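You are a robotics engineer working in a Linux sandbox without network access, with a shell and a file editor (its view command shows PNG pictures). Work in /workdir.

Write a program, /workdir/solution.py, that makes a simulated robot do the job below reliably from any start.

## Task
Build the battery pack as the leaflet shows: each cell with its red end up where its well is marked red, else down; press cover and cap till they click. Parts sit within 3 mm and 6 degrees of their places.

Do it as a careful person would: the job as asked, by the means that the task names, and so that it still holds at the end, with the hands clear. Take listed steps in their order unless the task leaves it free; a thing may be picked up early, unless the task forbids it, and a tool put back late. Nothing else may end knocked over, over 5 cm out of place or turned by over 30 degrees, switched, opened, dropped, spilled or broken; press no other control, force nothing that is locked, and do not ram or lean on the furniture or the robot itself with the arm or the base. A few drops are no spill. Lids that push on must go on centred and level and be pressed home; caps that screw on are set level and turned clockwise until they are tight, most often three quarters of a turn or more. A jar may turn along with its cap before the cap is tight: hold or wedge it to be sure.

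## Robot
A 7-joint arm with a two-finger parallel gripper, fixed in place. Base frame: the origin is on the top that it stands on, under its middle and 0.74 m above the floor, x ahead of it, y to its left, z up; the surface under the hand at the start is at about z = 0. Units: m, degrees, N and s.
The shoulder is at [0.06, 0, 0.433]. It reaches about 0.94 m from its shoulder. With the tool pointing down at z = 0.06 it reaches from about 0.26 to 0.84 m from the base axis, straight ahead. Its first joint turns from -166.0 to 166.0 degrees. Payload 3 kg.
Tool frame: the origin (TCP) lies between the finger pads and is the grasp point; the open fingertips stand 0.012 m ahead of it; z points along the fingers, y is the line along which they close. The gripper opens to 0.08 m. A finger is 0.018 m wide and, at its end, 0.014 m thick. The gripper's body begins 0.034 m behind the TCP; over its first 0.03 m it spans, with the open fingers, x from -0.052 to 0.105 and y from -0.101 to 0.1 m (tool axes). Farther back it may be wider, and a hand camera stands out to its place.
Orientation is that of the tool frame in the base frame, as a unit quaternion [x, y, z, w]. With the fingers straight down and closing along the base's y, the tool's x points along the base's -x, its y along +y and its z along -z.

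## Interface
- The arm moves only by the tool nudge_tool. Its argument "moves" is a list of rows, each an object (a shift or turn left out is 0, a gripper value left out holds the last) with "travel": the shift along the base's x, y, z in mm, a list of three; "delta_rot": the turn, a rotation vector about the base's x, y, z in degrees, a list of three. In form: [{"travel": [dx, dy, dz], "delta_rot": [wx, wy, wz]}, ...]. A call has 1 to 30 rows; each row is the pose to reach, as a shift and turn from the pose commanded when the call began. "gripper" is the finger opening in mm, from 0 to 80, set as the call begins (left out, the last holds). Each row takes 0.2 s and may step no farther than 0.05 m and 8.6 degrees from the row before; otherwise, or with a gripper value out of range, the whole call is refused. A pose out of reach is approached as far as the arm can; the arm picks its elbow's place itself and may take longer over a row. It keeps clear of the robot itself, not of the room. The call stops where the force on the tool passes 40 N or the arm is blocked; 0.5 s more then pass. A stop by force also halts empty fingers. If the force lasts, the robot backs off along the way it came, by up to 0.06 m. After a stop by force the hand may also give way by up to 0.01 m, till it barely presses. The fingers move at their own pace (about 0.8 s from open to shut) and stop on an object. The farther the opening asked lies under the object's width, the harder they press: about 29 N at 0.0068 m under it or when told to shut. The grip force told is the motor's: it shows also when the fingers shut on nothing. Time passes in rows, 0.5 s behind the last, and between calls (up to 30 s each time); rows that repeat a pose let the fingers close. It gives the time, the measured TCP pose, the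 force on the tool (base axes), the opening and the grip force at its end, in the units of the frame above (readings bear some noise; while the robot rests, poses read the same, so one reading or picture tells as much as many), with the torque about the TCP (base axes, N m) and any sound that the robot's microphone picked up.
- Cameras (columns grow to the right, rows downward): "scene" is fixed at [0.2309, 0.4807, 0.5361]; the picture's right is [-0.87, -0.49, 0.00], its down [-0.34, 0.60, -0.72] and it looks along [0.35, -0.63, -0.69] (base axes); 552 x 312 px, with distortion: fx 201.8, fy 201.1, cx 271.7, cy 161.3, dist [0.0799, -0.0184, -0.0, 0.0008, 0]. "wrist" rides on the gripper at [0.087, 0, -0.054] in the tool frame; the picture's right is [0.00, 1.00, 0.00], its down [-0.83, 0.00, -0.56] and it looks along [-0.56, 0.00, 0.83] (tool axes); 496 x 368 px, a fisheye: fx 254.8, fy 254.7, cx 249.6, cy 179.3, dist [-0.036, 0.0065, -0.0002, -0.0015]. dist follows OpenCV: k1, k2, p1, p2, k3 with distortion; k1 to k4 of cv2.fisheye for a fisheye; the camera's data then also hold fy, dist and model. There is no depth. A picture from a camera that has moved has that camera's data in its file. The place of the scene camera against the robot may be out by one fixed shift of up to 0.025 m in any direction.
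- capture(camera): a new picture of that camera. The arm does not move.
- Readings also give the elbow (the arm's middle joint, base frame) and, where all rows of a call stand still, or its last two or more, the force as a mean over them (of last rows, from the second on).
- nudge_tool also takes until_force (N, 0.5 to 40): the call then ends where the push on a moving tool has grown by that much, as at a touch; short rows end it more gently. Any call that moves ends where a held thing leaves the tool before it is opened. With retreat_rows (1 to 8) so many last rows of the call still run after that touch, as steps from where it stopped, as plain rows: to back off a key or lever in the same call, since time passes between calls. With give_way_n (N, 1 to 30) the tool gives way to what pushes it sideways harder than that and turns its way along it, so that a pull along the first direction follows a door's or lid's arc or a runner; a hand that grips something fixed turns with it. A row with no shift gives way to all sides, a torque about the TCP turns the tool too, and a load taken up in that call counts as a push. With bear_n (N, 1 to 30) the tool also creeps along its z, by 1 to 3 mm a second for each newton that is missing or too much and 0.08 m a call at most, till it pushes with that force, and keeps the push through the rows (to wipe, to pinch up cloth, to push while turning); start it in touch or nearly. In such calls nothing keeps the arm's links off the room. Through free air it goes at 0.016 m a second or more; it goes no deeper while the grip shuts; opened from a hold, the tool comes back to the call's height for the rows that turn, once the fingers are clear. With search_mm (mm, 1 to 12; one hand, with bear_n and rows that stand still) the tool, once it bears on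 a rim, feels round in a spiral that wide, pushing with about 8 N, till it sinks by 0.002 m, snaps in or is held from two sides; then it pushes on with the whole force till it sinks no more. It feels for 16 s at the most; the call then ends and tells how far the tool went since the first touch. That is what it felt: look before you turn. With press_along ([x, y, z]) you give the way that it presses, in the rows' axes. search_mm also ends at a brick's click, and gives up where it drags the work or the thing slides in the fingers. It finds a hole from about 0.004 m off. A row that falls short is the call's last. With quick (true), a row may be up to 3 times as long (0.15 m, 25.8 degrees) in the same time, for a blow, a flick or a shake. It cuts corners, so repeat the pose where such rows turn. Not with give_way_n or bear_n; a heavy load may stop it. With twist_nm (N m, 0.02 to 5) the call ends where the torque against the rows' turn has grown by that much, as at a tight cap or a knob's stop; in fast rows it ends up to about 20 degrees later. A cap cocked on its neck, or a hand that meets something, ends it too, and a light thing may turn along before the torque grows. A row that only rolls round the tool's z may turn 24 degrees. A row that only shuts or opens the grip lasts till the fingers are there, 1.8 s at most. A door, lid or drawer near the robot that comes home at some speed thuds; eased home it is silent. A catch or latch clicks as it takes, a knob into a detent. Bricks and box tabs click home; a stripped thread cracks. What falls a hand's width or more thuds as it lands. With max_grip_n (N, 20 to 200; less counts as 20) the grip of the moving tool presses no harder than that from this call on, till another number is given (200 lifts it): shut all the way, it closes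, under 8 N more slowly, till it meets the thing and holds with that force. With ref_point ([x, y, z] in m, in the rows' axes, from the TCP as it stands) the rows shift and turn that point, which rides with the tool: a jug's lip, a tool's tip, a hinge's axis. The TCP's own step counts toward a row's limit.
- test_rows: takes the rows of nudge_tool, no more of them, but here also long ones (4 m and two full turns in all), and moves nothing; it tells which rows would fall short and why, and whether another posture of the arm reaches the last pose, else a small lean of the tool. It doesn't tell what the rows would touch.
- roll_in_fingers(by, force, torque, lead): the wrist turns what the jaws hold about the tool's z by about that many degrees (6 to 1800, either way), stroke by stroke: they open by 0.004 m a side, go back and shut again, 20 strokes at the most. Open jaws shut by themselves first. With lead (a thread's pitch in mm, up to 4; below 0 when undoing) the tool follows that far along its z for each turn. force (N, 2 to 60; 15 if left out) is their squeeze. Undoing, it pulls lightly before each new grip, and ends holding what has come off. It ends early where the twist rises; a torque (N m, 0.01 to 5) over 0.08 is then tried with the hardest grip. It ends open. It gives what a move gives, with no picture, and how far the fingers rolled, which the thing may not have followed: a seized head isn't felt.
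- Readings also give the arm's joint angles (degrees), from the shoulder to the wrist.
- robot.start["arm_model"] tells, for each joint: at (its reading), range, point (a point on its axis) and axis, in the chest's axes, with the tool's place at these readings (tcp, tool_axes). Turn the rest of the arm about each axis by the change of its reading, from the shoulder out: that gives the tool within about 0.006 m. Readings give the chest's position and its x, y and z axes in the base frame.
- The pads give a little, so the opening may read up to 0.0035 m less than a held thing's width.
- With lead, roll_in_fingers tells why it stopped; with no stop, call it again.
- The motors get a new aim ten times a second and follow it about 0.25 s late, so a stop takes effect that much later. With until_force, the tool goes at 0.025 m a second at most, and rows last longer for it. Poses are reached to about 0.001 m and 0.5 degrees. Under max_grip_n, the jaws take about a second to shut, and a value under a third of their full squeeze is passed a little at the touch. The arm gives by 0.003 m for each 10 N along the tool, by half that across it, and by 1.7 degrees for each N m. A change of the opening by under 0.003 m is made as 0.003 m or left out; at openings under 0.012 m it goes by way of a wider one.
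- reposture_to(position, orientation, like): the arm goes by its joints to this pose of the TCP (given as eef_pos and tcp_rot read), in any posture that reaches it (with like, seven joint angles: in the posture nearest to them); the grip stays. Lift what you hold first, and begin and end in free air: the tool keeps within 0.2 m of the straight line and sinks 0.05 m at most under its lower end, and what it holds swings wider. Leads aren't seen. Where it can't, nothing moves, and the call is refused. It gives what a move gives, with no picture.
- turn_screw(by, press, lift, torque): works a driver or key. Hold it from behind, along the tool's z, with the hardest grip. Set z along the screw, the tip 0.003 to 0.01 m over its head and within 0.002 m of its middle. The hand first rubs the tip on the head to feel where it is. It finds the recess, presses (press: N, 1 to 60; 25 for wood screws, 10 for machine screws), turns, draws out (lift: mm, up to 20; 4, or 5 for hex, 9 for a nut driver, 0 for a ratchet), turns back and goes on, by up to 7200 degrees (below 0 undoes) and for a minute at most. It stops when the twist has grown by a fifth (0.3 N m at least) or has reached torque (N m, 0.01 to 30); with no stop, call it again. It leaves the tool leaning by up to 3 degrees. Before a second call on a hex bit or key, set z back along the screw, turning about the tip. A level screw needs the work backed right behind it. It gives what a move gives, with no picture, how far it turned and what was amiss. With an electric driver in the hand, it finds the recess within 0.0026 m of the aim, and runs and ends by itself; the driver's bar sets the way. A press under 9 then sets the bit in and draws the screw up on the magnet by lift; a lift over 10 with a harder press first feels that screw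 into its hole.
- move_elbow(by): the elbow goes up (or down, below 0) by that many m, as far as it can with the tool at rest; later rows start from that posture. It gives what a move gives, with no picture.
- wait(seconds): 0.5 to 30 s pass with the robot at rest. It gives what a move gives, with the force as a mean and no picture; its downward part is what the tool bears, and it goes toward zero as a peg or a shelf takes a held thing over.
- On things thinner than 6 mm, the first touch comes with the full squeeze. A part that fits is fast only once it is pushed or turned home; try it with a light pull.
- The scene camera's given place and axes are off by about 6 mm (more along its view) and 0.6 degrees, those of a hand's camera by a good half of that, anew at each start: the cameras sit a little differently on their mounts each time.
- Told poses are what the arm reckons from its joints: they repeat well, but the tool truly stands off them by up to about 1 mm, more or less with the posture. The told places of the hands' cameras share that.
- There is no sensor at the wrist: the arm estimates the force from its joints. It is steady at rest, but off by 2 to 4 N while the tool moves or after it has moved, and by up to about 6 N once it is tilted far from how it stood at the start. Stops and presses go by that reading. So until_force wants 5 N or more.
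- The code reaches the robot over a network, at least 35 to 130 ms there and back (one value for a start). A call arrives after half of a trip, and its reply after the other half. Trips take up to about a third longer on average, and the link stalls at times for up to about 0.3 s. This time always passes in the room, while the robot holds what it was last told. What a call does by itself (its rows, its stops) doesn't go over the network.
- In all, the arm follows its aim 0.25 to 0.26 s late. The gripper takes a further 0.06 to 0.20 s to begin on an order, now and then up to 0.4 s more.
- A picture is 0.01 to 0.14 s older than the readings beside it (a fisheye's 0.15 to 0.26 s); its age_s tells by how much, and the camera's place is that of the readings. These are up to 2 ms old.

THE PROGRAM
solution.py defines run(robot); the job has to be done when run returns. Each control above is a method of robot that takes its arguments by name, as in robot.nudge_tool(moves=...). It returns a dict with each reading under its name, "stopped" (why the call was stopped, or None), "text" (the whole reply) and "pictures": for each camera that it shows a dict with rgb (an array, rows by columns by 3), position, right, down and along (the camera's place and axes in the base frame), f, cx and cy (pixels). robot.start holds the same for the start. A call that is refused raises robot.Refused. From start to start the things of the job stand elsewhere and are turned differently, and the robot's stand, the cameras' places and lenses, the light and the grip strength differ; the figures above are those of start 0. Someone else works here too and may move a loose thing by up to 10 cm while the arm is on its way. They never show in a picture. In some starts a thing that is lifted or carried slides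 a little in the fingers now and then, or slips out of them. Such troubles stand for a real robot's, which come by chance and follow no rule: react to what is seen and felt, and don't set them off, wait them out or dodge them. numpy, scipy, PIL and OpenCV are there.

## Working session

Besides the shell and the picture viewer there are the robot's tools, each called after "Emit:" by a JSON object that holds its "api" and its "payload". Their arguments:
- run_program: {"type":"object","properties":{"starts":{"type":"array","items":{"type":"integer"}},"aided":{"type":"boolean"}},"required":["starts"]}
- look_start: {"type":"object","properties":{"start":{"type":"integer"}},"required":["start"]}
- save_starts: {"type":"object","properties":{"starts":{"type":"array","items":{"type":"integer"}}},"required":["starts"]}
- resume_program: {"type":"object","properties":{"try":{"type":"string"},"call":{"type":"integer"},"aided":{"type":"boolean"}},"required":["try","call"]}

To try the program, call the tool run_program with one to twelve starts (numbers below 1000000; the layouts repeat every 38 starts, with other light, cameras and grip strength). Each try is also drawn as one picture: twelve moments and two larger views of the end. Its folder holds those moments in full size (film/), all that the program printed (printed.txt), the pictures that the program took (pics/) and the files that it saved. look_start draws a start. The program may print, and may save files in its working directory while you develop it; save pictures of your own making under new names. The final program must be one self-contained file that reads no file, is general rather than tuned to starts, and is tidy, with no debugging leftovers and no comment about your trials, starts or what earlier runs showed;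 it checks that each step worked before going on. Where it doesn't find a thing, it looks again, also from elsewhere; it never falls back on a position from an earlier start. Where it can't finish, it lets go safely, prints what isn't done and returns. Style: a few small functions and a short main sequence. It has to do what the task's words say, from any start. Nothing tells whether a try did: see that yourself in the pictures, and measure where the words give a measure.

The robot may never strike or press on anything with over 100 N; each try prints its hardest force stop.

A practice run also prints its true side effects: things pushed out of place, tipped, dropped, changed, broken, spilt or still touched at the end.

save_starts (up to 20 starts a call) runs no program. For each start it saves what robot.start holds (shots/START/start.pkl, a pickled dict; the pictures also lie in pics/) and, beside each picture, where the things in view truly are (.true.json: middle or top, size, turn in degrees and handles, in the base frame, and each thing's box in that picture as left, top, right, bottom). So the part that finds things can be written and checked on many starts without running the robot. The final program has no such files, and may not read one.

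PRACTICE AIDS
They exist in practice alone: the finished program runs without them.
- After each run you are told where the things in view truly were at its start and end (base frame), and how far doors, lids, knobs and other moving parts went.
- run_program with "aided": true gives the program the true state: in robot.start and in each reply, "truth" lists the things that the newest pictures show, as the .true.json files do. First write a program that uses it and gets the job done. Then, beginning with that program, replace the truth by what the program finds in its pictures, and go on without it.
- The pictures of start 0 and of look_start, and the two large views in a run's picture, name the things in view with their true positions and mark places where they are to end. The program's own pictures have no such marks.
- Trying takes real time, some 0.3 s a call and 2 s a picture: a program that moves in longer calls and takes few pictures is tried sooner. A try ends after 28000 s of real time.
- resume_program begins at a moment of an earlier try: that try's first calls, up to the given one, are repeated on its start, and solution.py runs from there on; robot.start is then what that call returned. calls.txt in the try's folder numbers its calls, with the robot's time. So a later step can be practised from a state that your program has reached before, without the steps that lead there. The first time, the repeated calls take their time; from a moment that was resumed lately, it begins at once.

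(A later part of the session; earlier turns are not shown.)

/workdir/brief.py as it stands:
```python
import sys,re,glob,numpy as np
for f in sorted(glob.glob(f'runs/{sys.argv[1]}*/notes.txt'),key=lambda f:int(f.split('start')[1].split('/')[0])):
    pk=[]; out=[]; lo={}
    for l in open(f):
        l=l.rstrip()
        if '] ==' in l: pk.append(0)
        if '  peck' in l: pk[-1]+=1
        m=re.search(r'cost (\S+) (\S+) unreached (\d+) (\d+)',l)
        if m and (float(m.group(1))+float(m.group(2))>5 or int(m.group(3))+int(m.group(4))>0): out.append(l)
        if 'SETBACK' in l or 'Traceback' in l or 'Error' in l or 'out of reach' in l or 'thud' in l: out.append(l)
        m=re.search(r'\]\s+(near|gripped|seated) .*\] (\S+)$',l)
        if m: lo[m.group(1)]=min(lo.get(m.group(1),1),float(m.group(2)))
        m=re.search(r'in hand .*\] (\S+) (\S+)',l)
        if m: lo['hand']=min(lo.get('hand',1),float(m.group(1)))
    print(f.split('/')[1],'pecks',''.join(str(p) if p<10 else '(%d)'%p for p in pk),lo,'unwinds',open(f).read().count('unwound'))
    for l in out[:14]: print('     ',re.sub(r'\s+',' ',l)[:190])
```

```bash
cd /workdir; python brief.py 023
```

```text
023_start0 pecks 111111111121 {'near': 0.72, 'gripped': 0.52, 'hand': 0.62, 'seated': 0.58} unwinds 2
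      [15] mv t=90 {} err [ 3.9 2.6 -40.6] {'out of reach, approached as far as the arm can': 'row 2 (row 2: joint 5, 6 at its end (1 is at the shoulder); short by 0.042 m and 8.0 degrees)'} F [0.
023_start2 pecks 111111111113 {'near': 0.72, 'gripped': 0.47, 'hand': 0.56, 'seated': 0.75} unwinds 2
023_start6 pecks 1000000000000000000 {'near': 0.85, 'gripped': 0.81, 'hand': 0.86, 'seated': 0.97} unwinds 5
      [18] SETBACK the red-up cell slipped from the fingers [425.0, 247.7, 129.6, -73.5, -0.1, 179.9]
      [21] SETBACK the hand can't get at the red-up cell [425.4, 247.4, 160.2, 149.4, -0.0, 179.9]
      [24] SETBACK the hand can't get at the red-up cell [425.9, 247.2, 159.9, 149.0, 0.1, 179.9]
      [27] SETBACK the hand can't get at the red-up cell [425.6, 247.1, 159.6, 149.1, 0.0, 179.7]
      [30] SETBACK the hand can't get at the red-up cell [425.6, 246.9, 160.2, 149.1, -0.2, -179.9]
      [33] SETBACK the hand can't get at the red-up cell [425.5, 246.4, 160.0, 149.0, -0.3, 180.0]
      [36] SETBACK the hand can't get at the red-up cell [425.6, 246.4, 160.4, 149.0, 0.0, -179.9]
      [39] SETBACK the hand can't get at the red-up cell [425.1, 246.4, 159.8, 149.0, -0.1, -180.0]
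      [42] SETBACK the hand can't get at the red-up cell [425.0, 245.3, 160.0, 149.1, 0.0, -179.9]
      [45] SETBACK the hand can't get at the red-up cell [424.3, 245.0, 159.8, 149.0, -0.1, -179.9]
      [48] SETBACK the hand can't get at the red-up cell [424.7, 246.0, 160.0, 148.6, 0.1, 179.6]
      [51] SETBACK the hand can't get at the red-up cell [425.0, 246.1, 159.9, 148.7, -0.1, -179.9]
      [54] SETBACK the hand can't get at the red-up cell [425.5, 246.9, 160.1, 149.0, -0.3, 179.5]
      [57] SETBACK the hand can't get at the red-up cell [425.6, 247.4, 160.0, 148.7, -0.3, 179.8]
023_start7 pecks 0401151311110(30)(14)3 {'near': 0.66, 'gripped': 0.65, 'hand': 0.25, 'seated': 0.69} unwinds 9
      [11] SETBACK the spacer is no longer where it was [579.6, 259.8, 112.3, -43.8, 0.0, -179.9]
      [21] mv t=143 {} err [ 0.3 -0.3 -51.3] {'out of reach, approached as far as the arm can': 'row 2 (row 2: joint 4 at its end (1 is at the shoulder); short by 0.017 m and 0.0 degrees)'} F [-1.
      [21] mv t=144 {} err [-160.3 27.2 -129.6] {'out of reach, approached as far as the arm can': 'row 1 (row 1: joint 4 at its end (1 is at the shoulder); short by 0.038 m and 1.0 degrees)'} F [
      [21] SETBACK the hand can't get at the red-up cell [313.8, -43.1, 150.4, -135.1, 2.8, -179.7]
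      [21] mv t=155 {} err [ 0.3 0. -37.5] {'out of reach, approached as far as the arm can': 'row 1 (row 1: joint 4 at its end (1 is at the shoulder); short by 0.038 m and 0.0 degrees)'} F [-1.2,
      [24] plan red-up cell [487.9, -20.1, 0.0, 30.0, 0.0, 0.0] grasp [0.0, 0.0, 44.0, 0.0, 0.0, 0.0] cost 0.04 0.19 unreached 0 1 twists [12. 55.]
      [29] mv t=199 {} err [ -0.3 0. -37.2] {'out of reach, approached as far as the arm can': 'row 2 (row 2: joint 4 at its end (1 is at the shoulder); short by 0.037 m and 0.0 degrees)'} F [-1.0
      [34] mv t=233 {} err [-84. 7.8 -39.4] {'out of reach, approached as far as the arm can': 'row 3 (row 3: joint 5, 6 at its end (1 is at the shoulder); short by 0.018 m and 1.0 degrees)'} F [-
      [40] mv t=277 {} err [-94.4 22.6 -48.6] {'out of reach, approached as far as the arm can': 'row 3 (row 3: joint 6, 7 at its end (1 is at the shoulder); short by 0.036 m and 0.0 degrees)'} F 
      [40] plan red-up cell [98.2, -225.3, 0.0, -120.0, 0.0, 0.0] grasp [0.0, 0.0, 44.0, 0.0, 15.0, 0.0] cost 1.17 1.82 unreached 4 3 twists [ 85. -16.]
      [45] mv t=312 {} err [-140.7 40.8 -60.4] {'out of reach, approached as far as the arm can': 'row 2 (row 2: joint 6, 7 at its end (1 is at the shoulder); short by 0.03 m and 2.0 degrees)'} F 
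      [50] mv t=346 {} err [ -0. -0. -49.9] {'out of reach, approached as far as the arm can': 'row 1 (row 1: joint 4 at its end (1 is at the shoulder); short by 0.01 m and 0.0 degrees)'} F [-0.5,
      [50] mv t=347 {} err [-151.7 3.4 -129.1] {'out of reach, approached as far as the arm can': "row 1 (row 1: the arm would meet the robot's body; short by 0.039 m and 0.0 degrees)"} F [-0.6, 0
      [50] plan white-up cell [171.8, -89.9, 5.0, 0.0, 0.0, 0.0] grasp [0.0, 0.0, 44.0, 0.0, 45.0, 0.0] cost 2.54 3.64 unreached 0 0 twists [ 6. -9.]
023_start8 pecks 11111111000000000000000 {'near': 0.74, 'gripped': 0.53, 'hand': 0.62, 'seated': 0.64} unwinds 9
      [53] SETBACK the white-up cell slipped from the fingers [262.4, 318.7, 129.6, -89.8, -0.1, -179.9]
      [60] plan white-up cell [463.5, 672.0, 12.6, -147.5, -16.0, 9.5] grasp [0.0, 0.0, 44.0, 0.0, 30.0, 0.0] cost 1.26 1.55 unreached 27 0 twists [-113. 14.]
      [61] SETBACK the white-up cell is no longer where it was [469.8, 684.3, 134.7, 37.2, -13.5, 170.7]
      [64] SETBACK the hand can't get at the white-up cell [275.9, 359.9, 280.0, -76.1, 0.1, -179.9]
      [67] SETBACK the hand can't get at the white-up cell [275.6, 360.8, 159.9, 174.3, 0.2, 179.8]
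      [70] SETBACK the hand can't get at the white-up cell [276.1, 360.3, 159.7, 174.3, -0.3, 179.9]
      [73] SETBACK the hand can't get at the white-up cell [276.9, 360.0, 160.2, 173.9, -0.3, 179.6]
      [76] SETBACK the hand can't get at the white-up cell [277.1, 359.1, 160.3, 173.8, -0.2, 179.8]
      [79] SETBACK the hand can't get at the white-up cell [277.0, 358.8, 159.9, 173.6, -0.3, -180.0]
      [82] SETBACK the hand can't get at the white-up cell [277.4, 358.6, 159.4, 173.8, -0.1, 179.7]
      [85] SETBACK the hand can't get at the white-up cell [277.5, 358.5, 159.4, 173.9, -0.1, 179.7]
      [88] SETBACK the hand can't get at the white-up cell [277.2, 358.8, 160.1, 173.6, -0.2, -180.0]
      [91] SETBACK the hand can't get at the white-up cell [277.2, 358.5, 159.7, 173.7, -0.4, -179.7]
      [94] SETBACK the hand can't get at the white-up cell [277.3, 359.1, 160.0, 173.5, -0.2, 179.7]
023_start31 pecks 111111111111 {'near': 0.7, 'gripped': 0.53, 'hand': 0.06, 'seated': 0.7} unwinds 1
023_start32 pecks 11111001110000000000000 {'near': 0.0, 'gripped': 0.43, 'hand': 0.77, 'seated': 0.66} unwinds 5
      [38] SETBACK the white-up cell slipped from the fingers [460.0, 213.3, 129.0, -119.9, -0.1, -179.9]
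      [42] SETBACK the white-up cell is no longer where it was [633.8, 304.8, 168.3, -121.6, 9.1, -179.9]
      [60] plan white-up cell [145.6, 229.8, 5.0, 60.0, 0.0, 0.0] grasp [0.0, 0.0, 44.0, 0.0, 30.0, 0.0] cost 9.03 1.59 unreached 6 0 twists [55. 27.]
      [62] SETBACK the white-up cell is not where it was seen [145.4, 229.3, 71.0, -120.0, -30.1, -180.0]
      [65] plan white-up cell [146.1, 230.2, 5.0, 30.0, 0.0, 0.0] grasp [0.0, 0.0, 44.0, 0.0, 30.0, 0.0] cost 8.45 1.59 unreached 4 0 twists [84. 27.]
      [66] mv t=370 {'until_force': 10} err [ 0.5 -0.4 40.5] {'out of reach, approached as far as the arm can': "row 1 (row 1: the arm would meet the robot's body; short by 0.012 m and 0.0 degrees
      [66] SETBACK the arm fell short [146.3, 229.8, 111.5, -149.8, -30.0, 179.9]
      [69] mv t=395 {} err [-20.7 -54.2 -78.1] {'out of reach, approached as far as the arm can': 'row 1 (row 1: joint 1 at its end (1 is at the shoulder); short by 0.031 m and 0.0 degrees)'} F [-
      [69] plan white-up cell [146.0, 230.3, 5.0, 30.0, 0.0, 0.0] grasp [0.0, 0.0, 44.0, 0.0, 45.0, 0.0] cost 7.20 2.86 unreached 4 0 twists [85. 27.]
      [70] mv t=407 {'until_force': 10} err [-0.2 0.1 40.1] {'out of reach, approached as far as the arm can': "row 1 (row 1: the arm would meet the robot's body; short by 0.011 m and 0.0 degrees)
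      [70] SETBACK the arm fell short [145.4, 230.3, 111.1, -149.9, -45.4, 179.8]
      [73] plan white-up cell [145.9, 230.3, 5.0, 30.0, 0.0, 0.0] grasp [0.0, 0.0, 44.0, 0.0, 45.0, 0.0] cost 8.70 2.86 unreached 4 0 twists [85. 27.]
      [74] mv t=438 {'until_force': 10} err [ 0.4 -0.1 39.8] {'out of reach, approached as far as the arm can': "row 1 (row 1: the arm would meet the robot's body; short by 0.011 m and 0.0 degrees
      [74] SETBACK the arm fell short [146.3, 230.0, 110.8, -150.0, -44.5, -179.9]
023_start33 pecks 1111411110111 {'near': 0.07, 'gripped': 0.46, 'hand': 0.61, 'seated': 0.75} unwinds 1
      [57] SETBACK the link board is not where it was seen [574.2, 351.9, 63.5, -106.6, 0.2, -179.9]
      [72] plan cap [136.6, 300.7, -0.0, 94.4, 0.0, 0.0] grasp [0.0, 0.0, 15.0, 0.0, 30.0, 0.0] cost 3.88 1.76 unreached 1 0 twists [26. 75.]
023_start34 pecks 1101111111131 {'near': 0.0, 'gripped': 0.46, 'hand': 0.48, 'seated': 0.68} unwinds 2
      [22] SETBACK the red-up cell is not where it was seen [567.3, -226.5, 66.2, -150.0, -0.1, -179.8]
      [30] plan red-up cell [254.4, -64.5, -0.0, 30.0, 0.0, 0.0] grasp [0.0, 0.0, 44.0, 0.0, 30.0, 0.0] cost 1.63 5.17 unreached 2 0 twists [ -3. -15.]
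023_start35 pecks 111111111131 {'near': 0.72, 'gripped': 0.35, 'hand': 0.47, 'seated': 0.7} unwinds 1
023_start36 pecks 0111111111111 {'near': 0.04, 'gripped': 0.58, 'hand': 0.64, 'seated': 0.64} unwinds 1
      [11] SETBACK the spacer is not where it was seen [204.2, 339.8, 54.5, -0.5, -0.2, -180.0]
023_start37 pecks 111111111131 {'near': 0.68, 'gripped': 0.54, 'hand': 0.54, 'seated': 0.59} unwinds 0
```

```bash
cd /workdir && wc -l src/*.py && cat src/a_geom.py src/b_parts.py
```

```text
   93 src/a_geom.py
  155 src/b_parts.py
  144 src/c_vision.py
  166 src/d_arm.py
   37 src/dev.py
  249 src/e_bench.py
  244 src/f_job.py
  149 src/geom.py
  119 src/proto.py
   23 src/x_dbg.py
   29 src/x_drop.py
   39 src/x_fit.py
    9 src/x_survey.py
 1456 total
"""Builds the battery pack: spacer, eight cells, link board, cover and cap.

Each part is found by fitting its outline to pictures of the hand's camera, gripped where the hand has most room,
and felt into its place by light touches. A part that was moved, has slid or has fallen is sought and taken anew.
"""
import contextlib
import itertools
from dataclasses import dataclass, field

import cv2
import numpy as np
from scipy.ndimage import gaussian_filter1d, maximum_filter
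from scipy.spatial.transform import Rotation

MM = 0.001
DEG = np.pi / 180
inv = np.linalg.inv
norm = np.linalg.norm


# ---------------------------------------------------------------- geometry

def pose(x=0.0, y=0.0, z=0.0, yaw=0.0, pitch=0.0, roll=0.0):
    T = np.eye(4)
    T[:3, :3] = Rotation.from_euler("ZYX", [yaw, pitch, roll]).as_matrix()
    T[:3, 3] = x, y, z
    return T


def numbers(T):
    """The arguments of pose() that give T."""
    return np.r_[T[:3, 3], Rotation.from_matrix(T[:3, :3]).as_euler("ZYX")]


def apply(T, points):
    return points @ T[:3, :3].T + T[:3, 3]


def raised(T, height):
    return pose(z=height) @ T


def apart(A, B):
    """The level distance between two poses."""
    return norm(A[:2, 3] - B[:2, 3])


def wrap(angle):
    return (angle + np.pi) % (2 * np.pi) - np.pi


def tilt(T):
    """The angle between a pose's z and the vertical."""
    return np.arccos(np.clip(T[2, 2], -1, 1))


def box(x, y, z):
    """A solid, from its spans in mm: the pose of its middle and its half sizes."""
    spans = np.array([x, y, z]) * MM
    return pose(*spans.mean(1)), abs(spans[:, 1] - spans[:, 0]) / 2


def moved(T, solids):
    return [(T @ middle, half) for middle, half in solids]


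def hidden(points, eye, solids):
    """Which points lie behind a solid, seen from the eye."""
    behind = np.zeros(len(points), bool)
    for middle, half in solids:
        a, b = apply(inv(middle), eye), apply(inv(middle), points)
        t = (np.array([-half, half])[:, None] - a) / (b - a + 1e-12)
        enter, leave = t.min(0).max(1), t.max(0).min(1)
        behind |= (enter < leave) & (enter < 0.99) & (leave > 0)
    return behind


def gap(points, solids):
    """The least distance from the points to the solids; below zero inside one."""
    least = 1.0
    for middle, half in solids:
        d = abs(apply(inv(middle), points)) - half
        least = min(least, (norm(np.maximum(d, 0), axis=1) + np.minimum(d.max(1), 0)).min())
    return least


def lattice(solids, step=0.01):
    """Points that fill the solids."""
    return np.concatenate([
        apply(middle, np.array(list(itertools.product(*[np.linspace(-h, h, int(2 * h / step) + 2) for h in half]))))
        for middle, half in solids])


# ---------------------------------------------------------------- the parts

DOWN = np.diag([-1.0, 1, -1, 1])    # the tool's pose when it points straight down

# A tint is a mix of red, green and blue that is higher inside an outline than outside it.
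BRIGHT = np.full(3, 1 / 3)
RED = np.array([1, -1, 0])
ORANGE = np.array([1, -0.5, -0.3])
WARM = np.array([1, 0, -1])
NOT_GREEN = np.array([0.6, -1, 0.5])


def loop(x, y, z, length, width, radius, tint):
    """Edge points round a level, rounded rectangle (mm); each has a place, a normal, a tangent and a tint."""
    angle = (np.arange(65) + 0.5) * np.pi / 32
    ring = np.c_[np.cos(angle), np.sin(angle)]
    line = np.sign(ring) * [length / 2 - radius, width / 2 - radius] + radius * ring
    arc = np.r_[0, np.cumsum(norm(np.diff(line, axis=0), axis=1))]
    at = np.linspace(0, arc[-1], int(2.5 * arc[-1] ** 0.6), endpoint=False)
    xy, out = (np.c_[np.interp(at, arc, v[:, 0]), np.interp(at, arc, v[:, 1]), 0 * at] for v in (line, ring))
    return np.stack([(xy + [x, y, z]) * MM, out, np.cross([0, 0, 1], out), 0 * out + tint], 1)


def disc(x, y, z, radius, tint):
    return loop(x, y, z, 2 * radius, 2 * radius, radius, tint)


def line(start, end, out, tint):
    """Edge points along a straight line (mm)."""
    points = np.linspace(start, end, int(norm(np.subtract(end, start)) / 12) + 2) * MM
    return np.stack([points] + [0 * points + v for v in (out, points[-1] - points[0], tint)], 1)


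def walls(length, width, thickness, height):
    """Four solids that stand round a hollow (mm)."""
    x, y = length / 2, width / 2
    return [solid for s in (-1, 1) for solid in (box((2 - x, x - 2), (s * y, s * (y - thickness)), (0, height)),
                                                 box((s * x, s * (x - thickness)), (2 - y, y - 2), (0, height)))]


@dataclass
class Grasp:
    tool: np.ndarray        # the tool's pose in the part's frame
    width: float            # the part's width between the pads
    cost: float = 0         # how much less welcome it is than others


def grips(x, z, widths, cost=0):
    """Grasps at a point of a part (mm), for each turn of the hand (degrees) and the part's width that way (mm)."""
    return [Grasp(pose(x * MM, 0, z * MM, yaw * DEG, lean * DEG) @ DOWN, width * MM, cost)
            for yaw, width in widths.items() for lean in (0, 15, -15, 30, 45)]


@dataclass(eq=False)
class Part:
    """A thing in its own frame: the origin is under its middle, x points to the latch end."""
    name: str
    marks: list             # outlines on its faces: holes, labels, contacts
    prisms: list            # the outline of a top, and the heights (mm) at which its wall ends or changes colour
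    solids: list
    turns: int              # in how many turns it looks the same; 0 for a cell
    grasps: list = field(default_factory=list)
    entry: float = 0        # how far above its seat it first meets the pack
    drop: float = 0         # how far above its seat it is let go, to keep the fingers off its neighbours
    floor: float = None     # the height at which cells stand in its holes
    clicks: bool = False

    def turned(self, T):
        """The poses that look the same as T. The first of a tilted cell has its x to the ground."""
        if not self.turns and tilt(T) > 4 * DEG:
            T = pose(*T[:3, 3], np.arctan2(T[1, 2], T[0, 2]), tilt(T))
        return [T @ pose(yaw=yaw) for yaw in np.linspace(0, 2 * np.pi, self.turns or 12, endpoint=False)]

    def outline(self, eye):
        """The marks, and the silhouette as seen from the eye, which has no tint."""
        edges = list(self.marks)
        for top, feet in self.prisms:
            top = top * [[1], [1], [1], [0]]
            facing = ((eye - top[:, 0]) * top[:, 1]).sum(1) > 0
            edges.append(top[facing != (eye[2] > top[0, 0, 2])])
            for foot in feet:
                edges.append(top[facing | (foot == feet[-1] and eye[2] < foot * MM)])
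                edges[-1][:, 0, 2] = foot * MM
            for corner in top[facing != np.roll(facing, 1)]:
                heights = np.arange(feet[-1] * MM + 0.003, corner[0, 2] - 0.002, 0.003)
                edges.append(np.tile(corner, (len(heights), 1, 1)))
                edges[-1][:, 0, 2], edges[-1][:, 2] = heights, [0, 0, 1]
        return np.concatenate(edges)


WELLS = [(x, y) for x in (-39, -13, 13, 39) for y in (-13, 13)]
FLOOR, RIM, CELL_HEIGHT, CELL_RADIUS = 14.3 * MM, 32 * MM, 43 * MM, 11 * MM

CASE = Part(
    "case",
    marks=[disc(x, y, FLOOR / MM, 9, np.array([1, -0.3, 0])) for x, y in WELLS] + [loop(0, 0, 20, 163.4, 103.3, 6, RED)],
    prisms=[(loop(0, 0, RIM / MM, 118, 66, 8.5, -WARM), [20])],
    solids=[box((-80, 80), (-50, 50), (0, 13))] + walls(162, 102, 16, 19) + walls(117, 65, 2, 31), turns=2)
SPACER = Part(
    "spacer",
    marks=[disc(x, y, 30.2, 11.65, -BRIGHT) for x, y in WELLS],
    prisms=[(loop(0, 0, 30.2, 109.7, 57.7, 7.4, BRIGHT), [0])],
    solids=[box((-53, 53), (-27, 27), (1, 29))] + [box((x - 2.2, x + 2.2), (-2.2, 2.2), (29, 51)) for x in (-26, 0, 26)],
    turns=2, grasps=grips(0, 33, {0: 58}) + grips(0, 45, {90: 56.4}, 2), entry=RIM - FLOOR, floor=0)
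RED_CELL = Part(
    "red-up cell",
    marks=[disc(0, 0, 43, 4.3, -RED)],
    prisms=[(disc(0, 0, 42, 11.15, RED), [35.3, 0.2])],
    solids=[solid for yaw in (0, 60, 120) for solid in moved(pose(yaw=yaw * DEG), [box((-9.4, 9.4), (-5.4, 5.4), (1, 42))])],
    turns=0, grasps=grips(0, 44, {0: 22}), entry=30.2 * MM, drop=14 * MM)
WHITE_CELL = Part(
    "white-up cell",
    marks=[disc(0, 0, 43, 9.3, NOT_GREEN)],
    prisms=[(disc(0, 0, 42, 11.15, np.zeros(3)), [7, 0.5])],
    solids=RED_CELL.solids, turns=0, grasps=RED_CELL.grasps, entry=RED_CELL.entry, drop=RED_CELL.drop)
BOARD = Part(
    "link board",
    marks=[disc(x, 0, 2.4, 2.7, -ORANGE) for x in (-26, 0)]
    + [loop(x, y, 2.4, 24.2, 8.2, 0.3, -WARM) for x in (-26, 1) for y in (-15, 15)]
    + [loop(x, 0, 46.2, 4.2, 12.2, 0.3, WARM) for x in (21, 31)],
    prisms=[(loop(0, 0, 2.4, 104.2, 52.2, 8.6, RED), [0])],
    solids=[box((-50, 50), (-24, 24), (0.5, 1.5)), box((15, 37), (-9.5, 9.5), (2, 45))],
    turns=1, grasps=grips(26, 42, {0: 18, 90: 21, 180: 18, 270: 21}), entry=8 * MM)
COVER = Part(
    "cover",
    marks=[loop(-25.2, 0, 38.7, 50.3, 40.3, 0.3, BRIGHT), loop(26, 0, 71.8, 25.8, 21.8, 0.3, -BRIGHT)],
    prisms=[(loop(0, 0, 38.7, 118, 66, 8.6, NOT_GREEN), [0]), (loop(26, 0, 71.8, 33.8, 29.7, 5.7, BRIGHT), [38.7])],
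    solids=[box((-56, 56), (-30, 30), (1, 38)), box((10.5, 41.5), (-13, 13), (38, 71))],
    turns=1, grasps=grips(26, 68, {0: 30, 90: 34, 180: 30, 270: 34}), entry=12.5 * MM, clicks=True)
CAP = Part(
    "cap", marks=[],
    prisms=[(loop(0, 0, 14.8, 41, 37, 8.1, ORANGE), [0])],
    solids=[box((-18, 18), (-16, 16), (1, 14))],
    turns=2, grasps=grips(0, 15, {0: 37, 90: 41}), entry=11.5 * MM, clicks=True)
STAND = Part(
    "cell stand",
    marks=[disc(x, y, 17, 12, -BRIGHT) for x in (-27, 27) for y in (-27, 27)],
    prisms=[(loop(0, 0, 17, 100, 100, 6, RED), [0])],
    solids=[box((-48, 48), (-48, 48), (0, 16.5))], turns=4, floor=5 * MM)
LEAFLET = Part(
    "leaflet",
    marks=[line((-210, 0, 6), (210, 0, 6), (0, -1, 0), BRIGHT)]
    + [line((s * 210, 6, 16), (s * 210, 60, 110), (s, 0, 0), BRIGHT) for s in (-1, 1)],
    prisms=[], solids=moved(pose(roll=60 * DEG), [box((-209, 209), (6, 305), (-30, 2))]), turns=1)
TABLE = box((-2000, 2000), (-2000, 2000), (-100, -0.5))
SUPPLY = {STAND: 2, SPACER: 1, COVER: 1, BOARD: 1, RED_CELL: 4, WHITE_CELL: 4, CAP: 1}

# A cell on its side: how it looks from above, with x to its red end, and its pose in that outline as either kind.
LYING = Part("lying cell", [loop(-4, 0, 0, 35, 22, 1, -RED), loop(17.5, 0, 0, 8, 22, 1, RED)], [], [], 1)
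LAID = {RED_CELL: pose(-CELL_HEIGHT / 2, pitch=90 * DEG), WHITE_CELL: pose(CELL_HEIGHT / 2, yaw=np.pi, pitch=90 * DEG)}
# The hand can hold a cell both lying and standing if it slants; from straight above it can only shift a lying one.
SLANTED = [Grasp(pose(-0.0055, 0, 0.036, pitch=-lean * DEG) @ pose(yaw=yaw * DEG) @ DOWN, 2 * CELL_RADIUS, cost)
           for lean, yaw, cost in ((40, 0, 0), (60, 180, 2))]
OVERHEAD = [Grasp(pose(-0.003, 0, CELL_HEIGHT / 2, pitch=-90 * DEG) @ pose(yaw=yaw * DEG) @ DOWN, width * MM)
            for yaw, width in {0: 22, 90: 43, 180: 22, 270: 43}.items()]
```

```bash
cd /workdir && cat src/c_vision.py
```

```text
# ---------------------------------------------------------------- seeing

class View:
    """A picture of the hand's camera, with the tool's pose and the camera's mount."""

    def __init__(self, picture, tool, mount, opening):
        self.lens, self.tool, self.camera = picture, tool, tool @ mount
        self.rgb = cv2.GaussianBlur(picture["rgb"].astype(np.float32), (0, 0), 0.6)
        self.fingers = moved(tool, fingers(opening))

    def pixels(self, points):
        """Projects points of the camera's frame through the fisheye."""
        r = np.hypot(points[..., 0], points[..., 1]) + 1e-12
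        angle = np.arctan2(r, points[..., 2])
        scale = angle * np.polyval([*self.lens["dist"][3::-1], 1], angle ** 2) / r
        lens = self.lens
        return points[..., :2] * scale[..., None] * [lens["f"], lens["fy"]] + [lens["cx"], lens["cy"]]

    def sample(self, uv):
        return cv2.remap(self.rgb, uv.astype(np.float32), None, cv2.INTER_CUBIC, borderMode=cv2.BORDER_REPLICATE)

    def shows(self, points, solids=()):
        """Which points are inside the picture and not covered by the hand or the solids."""
        ahead = apply(inv(self.camera), points)
        uv, (h, w) = self.pixels(ahead), self.rgb.shape[:2]
        framed = (ahead[:, 2] > 0) & (uv[:, 1] > 4) & (uv[:, 1] < 0.86 * h) & (norm(uv - [w / 2, h / 2], axis=1) < 0.48 * w)
        return framed & ~hidden(points, self.camera[:3, 3], self.fingers + PLINTH + list(solids))

    def colours(self, points):
        """The colours at a grid of points."""
        return self.sample(self.pixels(apply(inv(self.camera), points)))

    def edges(self, outline, T, span):
        """Seeks each point's edge within span pixels (T: the part in the camera's frame).

        Gives where it lies, the way across it, and how much it is to be trusted."""
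        point, out, along, tint = outline.transpose(1, 0, 2)
        uv, outer, ahead = (self.pixels(apply(T, point + 1e-4 * way)) for way in (0, out, along))
        across = (ahead - uv) @ [[0, -1], [1, 0]]
        across *= np.where(((outer - uv) * across).sum(1) < 0, -1, 1)[:, None] / (norm(across, axis=1)[:, None] + 1e-12)
        steps = np.arange(-span - 2, span + 2.01, 0.25)
        rise = 4 * gaussian_filter1d(self.sample(uv[:, None] + steps[:, None] * across[:, None]), 2, 1, 1)[:, 7:-7]
        fall = np.where(tint.any(1)[:, None], -(rise * tint[:, None]).sum(2), 0.6 * norm(rise, axis=2))
        peaks = fall[:, 1:-1] * (fall[:, 1:-1] >= np.maximum(fall[:, :-2], fall[:, 2:]))
        best = (peaks * np.exp(-0.7 * (steps[8:-8] / span) ** 2)).argmax(1)
        a, b, c = (fall[np.arange(len(uv)), best + k] for k in range(3))
        shift = steps[best + 8] + 0.125 * np.clip((a - c) / (a - 2 * b + c - 1e-9), -1, 1)
        return uv + shift[:, None] * across, across, np.clip((peaks[np.arange(len(uv)), best] - 2) / 3, 0, 1)


def adjust(part, views, place, leeway, spans, others=()):
    """Fits numbers x, each within about its leeway of zero, so that the part's edges meet those in the views.

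    place(x, view) is the part's pose in the camera's frame. Gives x and the share of edges that were met."""
    stiffness = (np.array(leeway) + 1e-9) ** -2.0
    x = np.zeros(len(leeway))
    for span in spans:
        errors, slopes, trust = [], [], []
        for view in views:
            T, *nudged = (place(x + 1e-5 * e, view) for e in np.eye(len(x) + 1, len(x), -1))
            outline = part.outline(inv(T)[:3, 3])
            at = view.camera @ T
            outline = outline[view.shows(apply(at, outline[:, 0]), moved(at, part.solids) + list(others))]
            if len(outline):
                goal, across, weight = view.edges(outline, T, span)
                off = np.array([((view.pixels(apply(A, outline[:, 0])) - goal) * across).sum(1) for A in [T] + nudged])
                errors.append(off[0]), slopes.append((off[1:] - off[0]).T / 1e-5), trust.append(weight)
        if not errors:
            return x, 0.0
        e, J, trust = np.concatenate(errors), np.concatenate(slopes), np.concatenate(trust)
        step = np.zeros(len(x))
        for scale in np.geomspace(span, max(0.6, span / 4), 8):
            w = trust / (1 + ((e + J @ step) / scale) ** 2) ** 2
            step = -np.linalg.solve(J.T * w @ J + np.diag(stiffness), J.T * w @ e + stiffness * x)
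        x = x + step
    return x, trust[abs(e + J @ step) < 0.7].sum() / max(len(e), 30)


LEVEL = np.array([0.02, 0.02, 0, 0.2, 0, 0])
UPRIGHT = np.array([0.02, 0.02, 0.01, 0.2, 0, 0])
FREE = np.array([0.02, 0.02, 0.01, 0.2, 0.2, 0.2])


def fit(part, T, views, leeway=LEVEL, spans=(6, 4, 3, 2, 2), others=()):
    """Refines a part's pose. Gives the pose and how well it matches, from 0 to 1."""
    def shifted(x):
        return pose(*x[:3]) @ T @ pose(0, 0, 0, *x[3:])

    leeway = leeway * [1, 1, 1, part.turns > 0, 1, 1]
    x, match = adjust(part, views, lambda x, view: inv(view.camera) @ shifted(x), leeway, spans, others)
    return shifted(x), match


def plan_view(view, grid):
    """A view laid flat on a grid of points: its log colours, and how much each point counts."""
    points = grid.reshape(-1, 3)
    to_eye = view.camera[:3, 3] - points
    weight = view.shows(points) * to_eye[:, 2] / norm(to_eye, axis=1) ** 3
    return np.log(np.maximum(view.colours(grid), 0) + 10), weight.reshape(grid.shape[:2]).astype(np.float32)


def slopes(flats, tint):
    """Which way the tint rises at each point of some plan views, as vectors up to 1 long."""
    total = 0
    for colours, weight in flats:
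        rise = np.stack([cv2.Sobel(colours @ tint.astype(np.float32), -1, *d) / 8 for d in ((1, 0), (0, 1))])
        total = total + weight * rise / np.sqrt((rise ** 2).sum(0) + 0.07 ** 2)
    return total / (sum(weight for _, weight in flats) + 1)


def scan(part, views, centre, reach, count):
    """The likeliest poses of a part that stands at the height of centre, within reach of it, and their scores."""
    edges = np.concatenate(part.marks + [top for top, _ in part.prisms if top[0, 3].any()])
    pitch = max(2 * MM, norm(edges[:, 0], axis=1).max() / 38)
    x, y = np.meshgrid(*[np.arange(-reach, reach, pitch)] * 2)
    grid, size = np.stack([x, y, 0 * x], -1) + centre[:3, 3], len(x)
    yaws = np.arange(0, 360 / part.turns, 4) * DEG if part.turns else np.zeros(1)
    score = np.zeros((len(yaws), size, size), np.float32)
    for z in np.unique(edges[:, 0, 2]):
        flats, level = [plan_view(view, grid + [0, 0, z]) for view in views], edges[edges[:, 0, 2] == z]
        for tint in np.unique(level[:, 3], axis=0):
            field, layer = np.pad(slopes(flats, tint), ((0, 0), (40, 40), (40, 40))), level[(level[:, 3] == tint).all(1)]
            for sheet, yaw in zip(score, yaws):
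                shifts = np.rint(apply(pose(yaw=yaw), layer[:, 0])[:, :2] / pitch).astype(int) + 40
                for (u, v), (nx, ny, _) in zip(shifts, apply(pose(yaw=yaw), layer[:, 1]).tolist()):
                    sheet -= nx * field[0, v:v + size, u:u + size] + ny * field[1, v:v + size, u:u + size]
    top = score.max(0) / len(edges)
    rows, cols = np.nonzero(top == maximum_filter(top, 11))
    order = np.argsort(-top[rows, cols])[:count]
    return [(pose(*grid[r, c], yaws[score[:, r, c].argmax()]), top[r, c]) for r, c in zip(rows[order], cols[order])]


def colour_at(points, views, solids=()):
    """The mean colour that the views show at some points."""
    seen = np.concatenate([view.colours(points[None])[0][view.shows(points, solids)] for view in views])
    return seen.sum(0) / max(len(seen), 1) + 1


def redness(colour):
    return (colour[0] - colour[1]) / (colour[0] + colour[1])


def greenness(colour):
    return (colour[1] - max(colour[0], colour[2])) / (colour[1] + max(colour[0], colour[2]))
```

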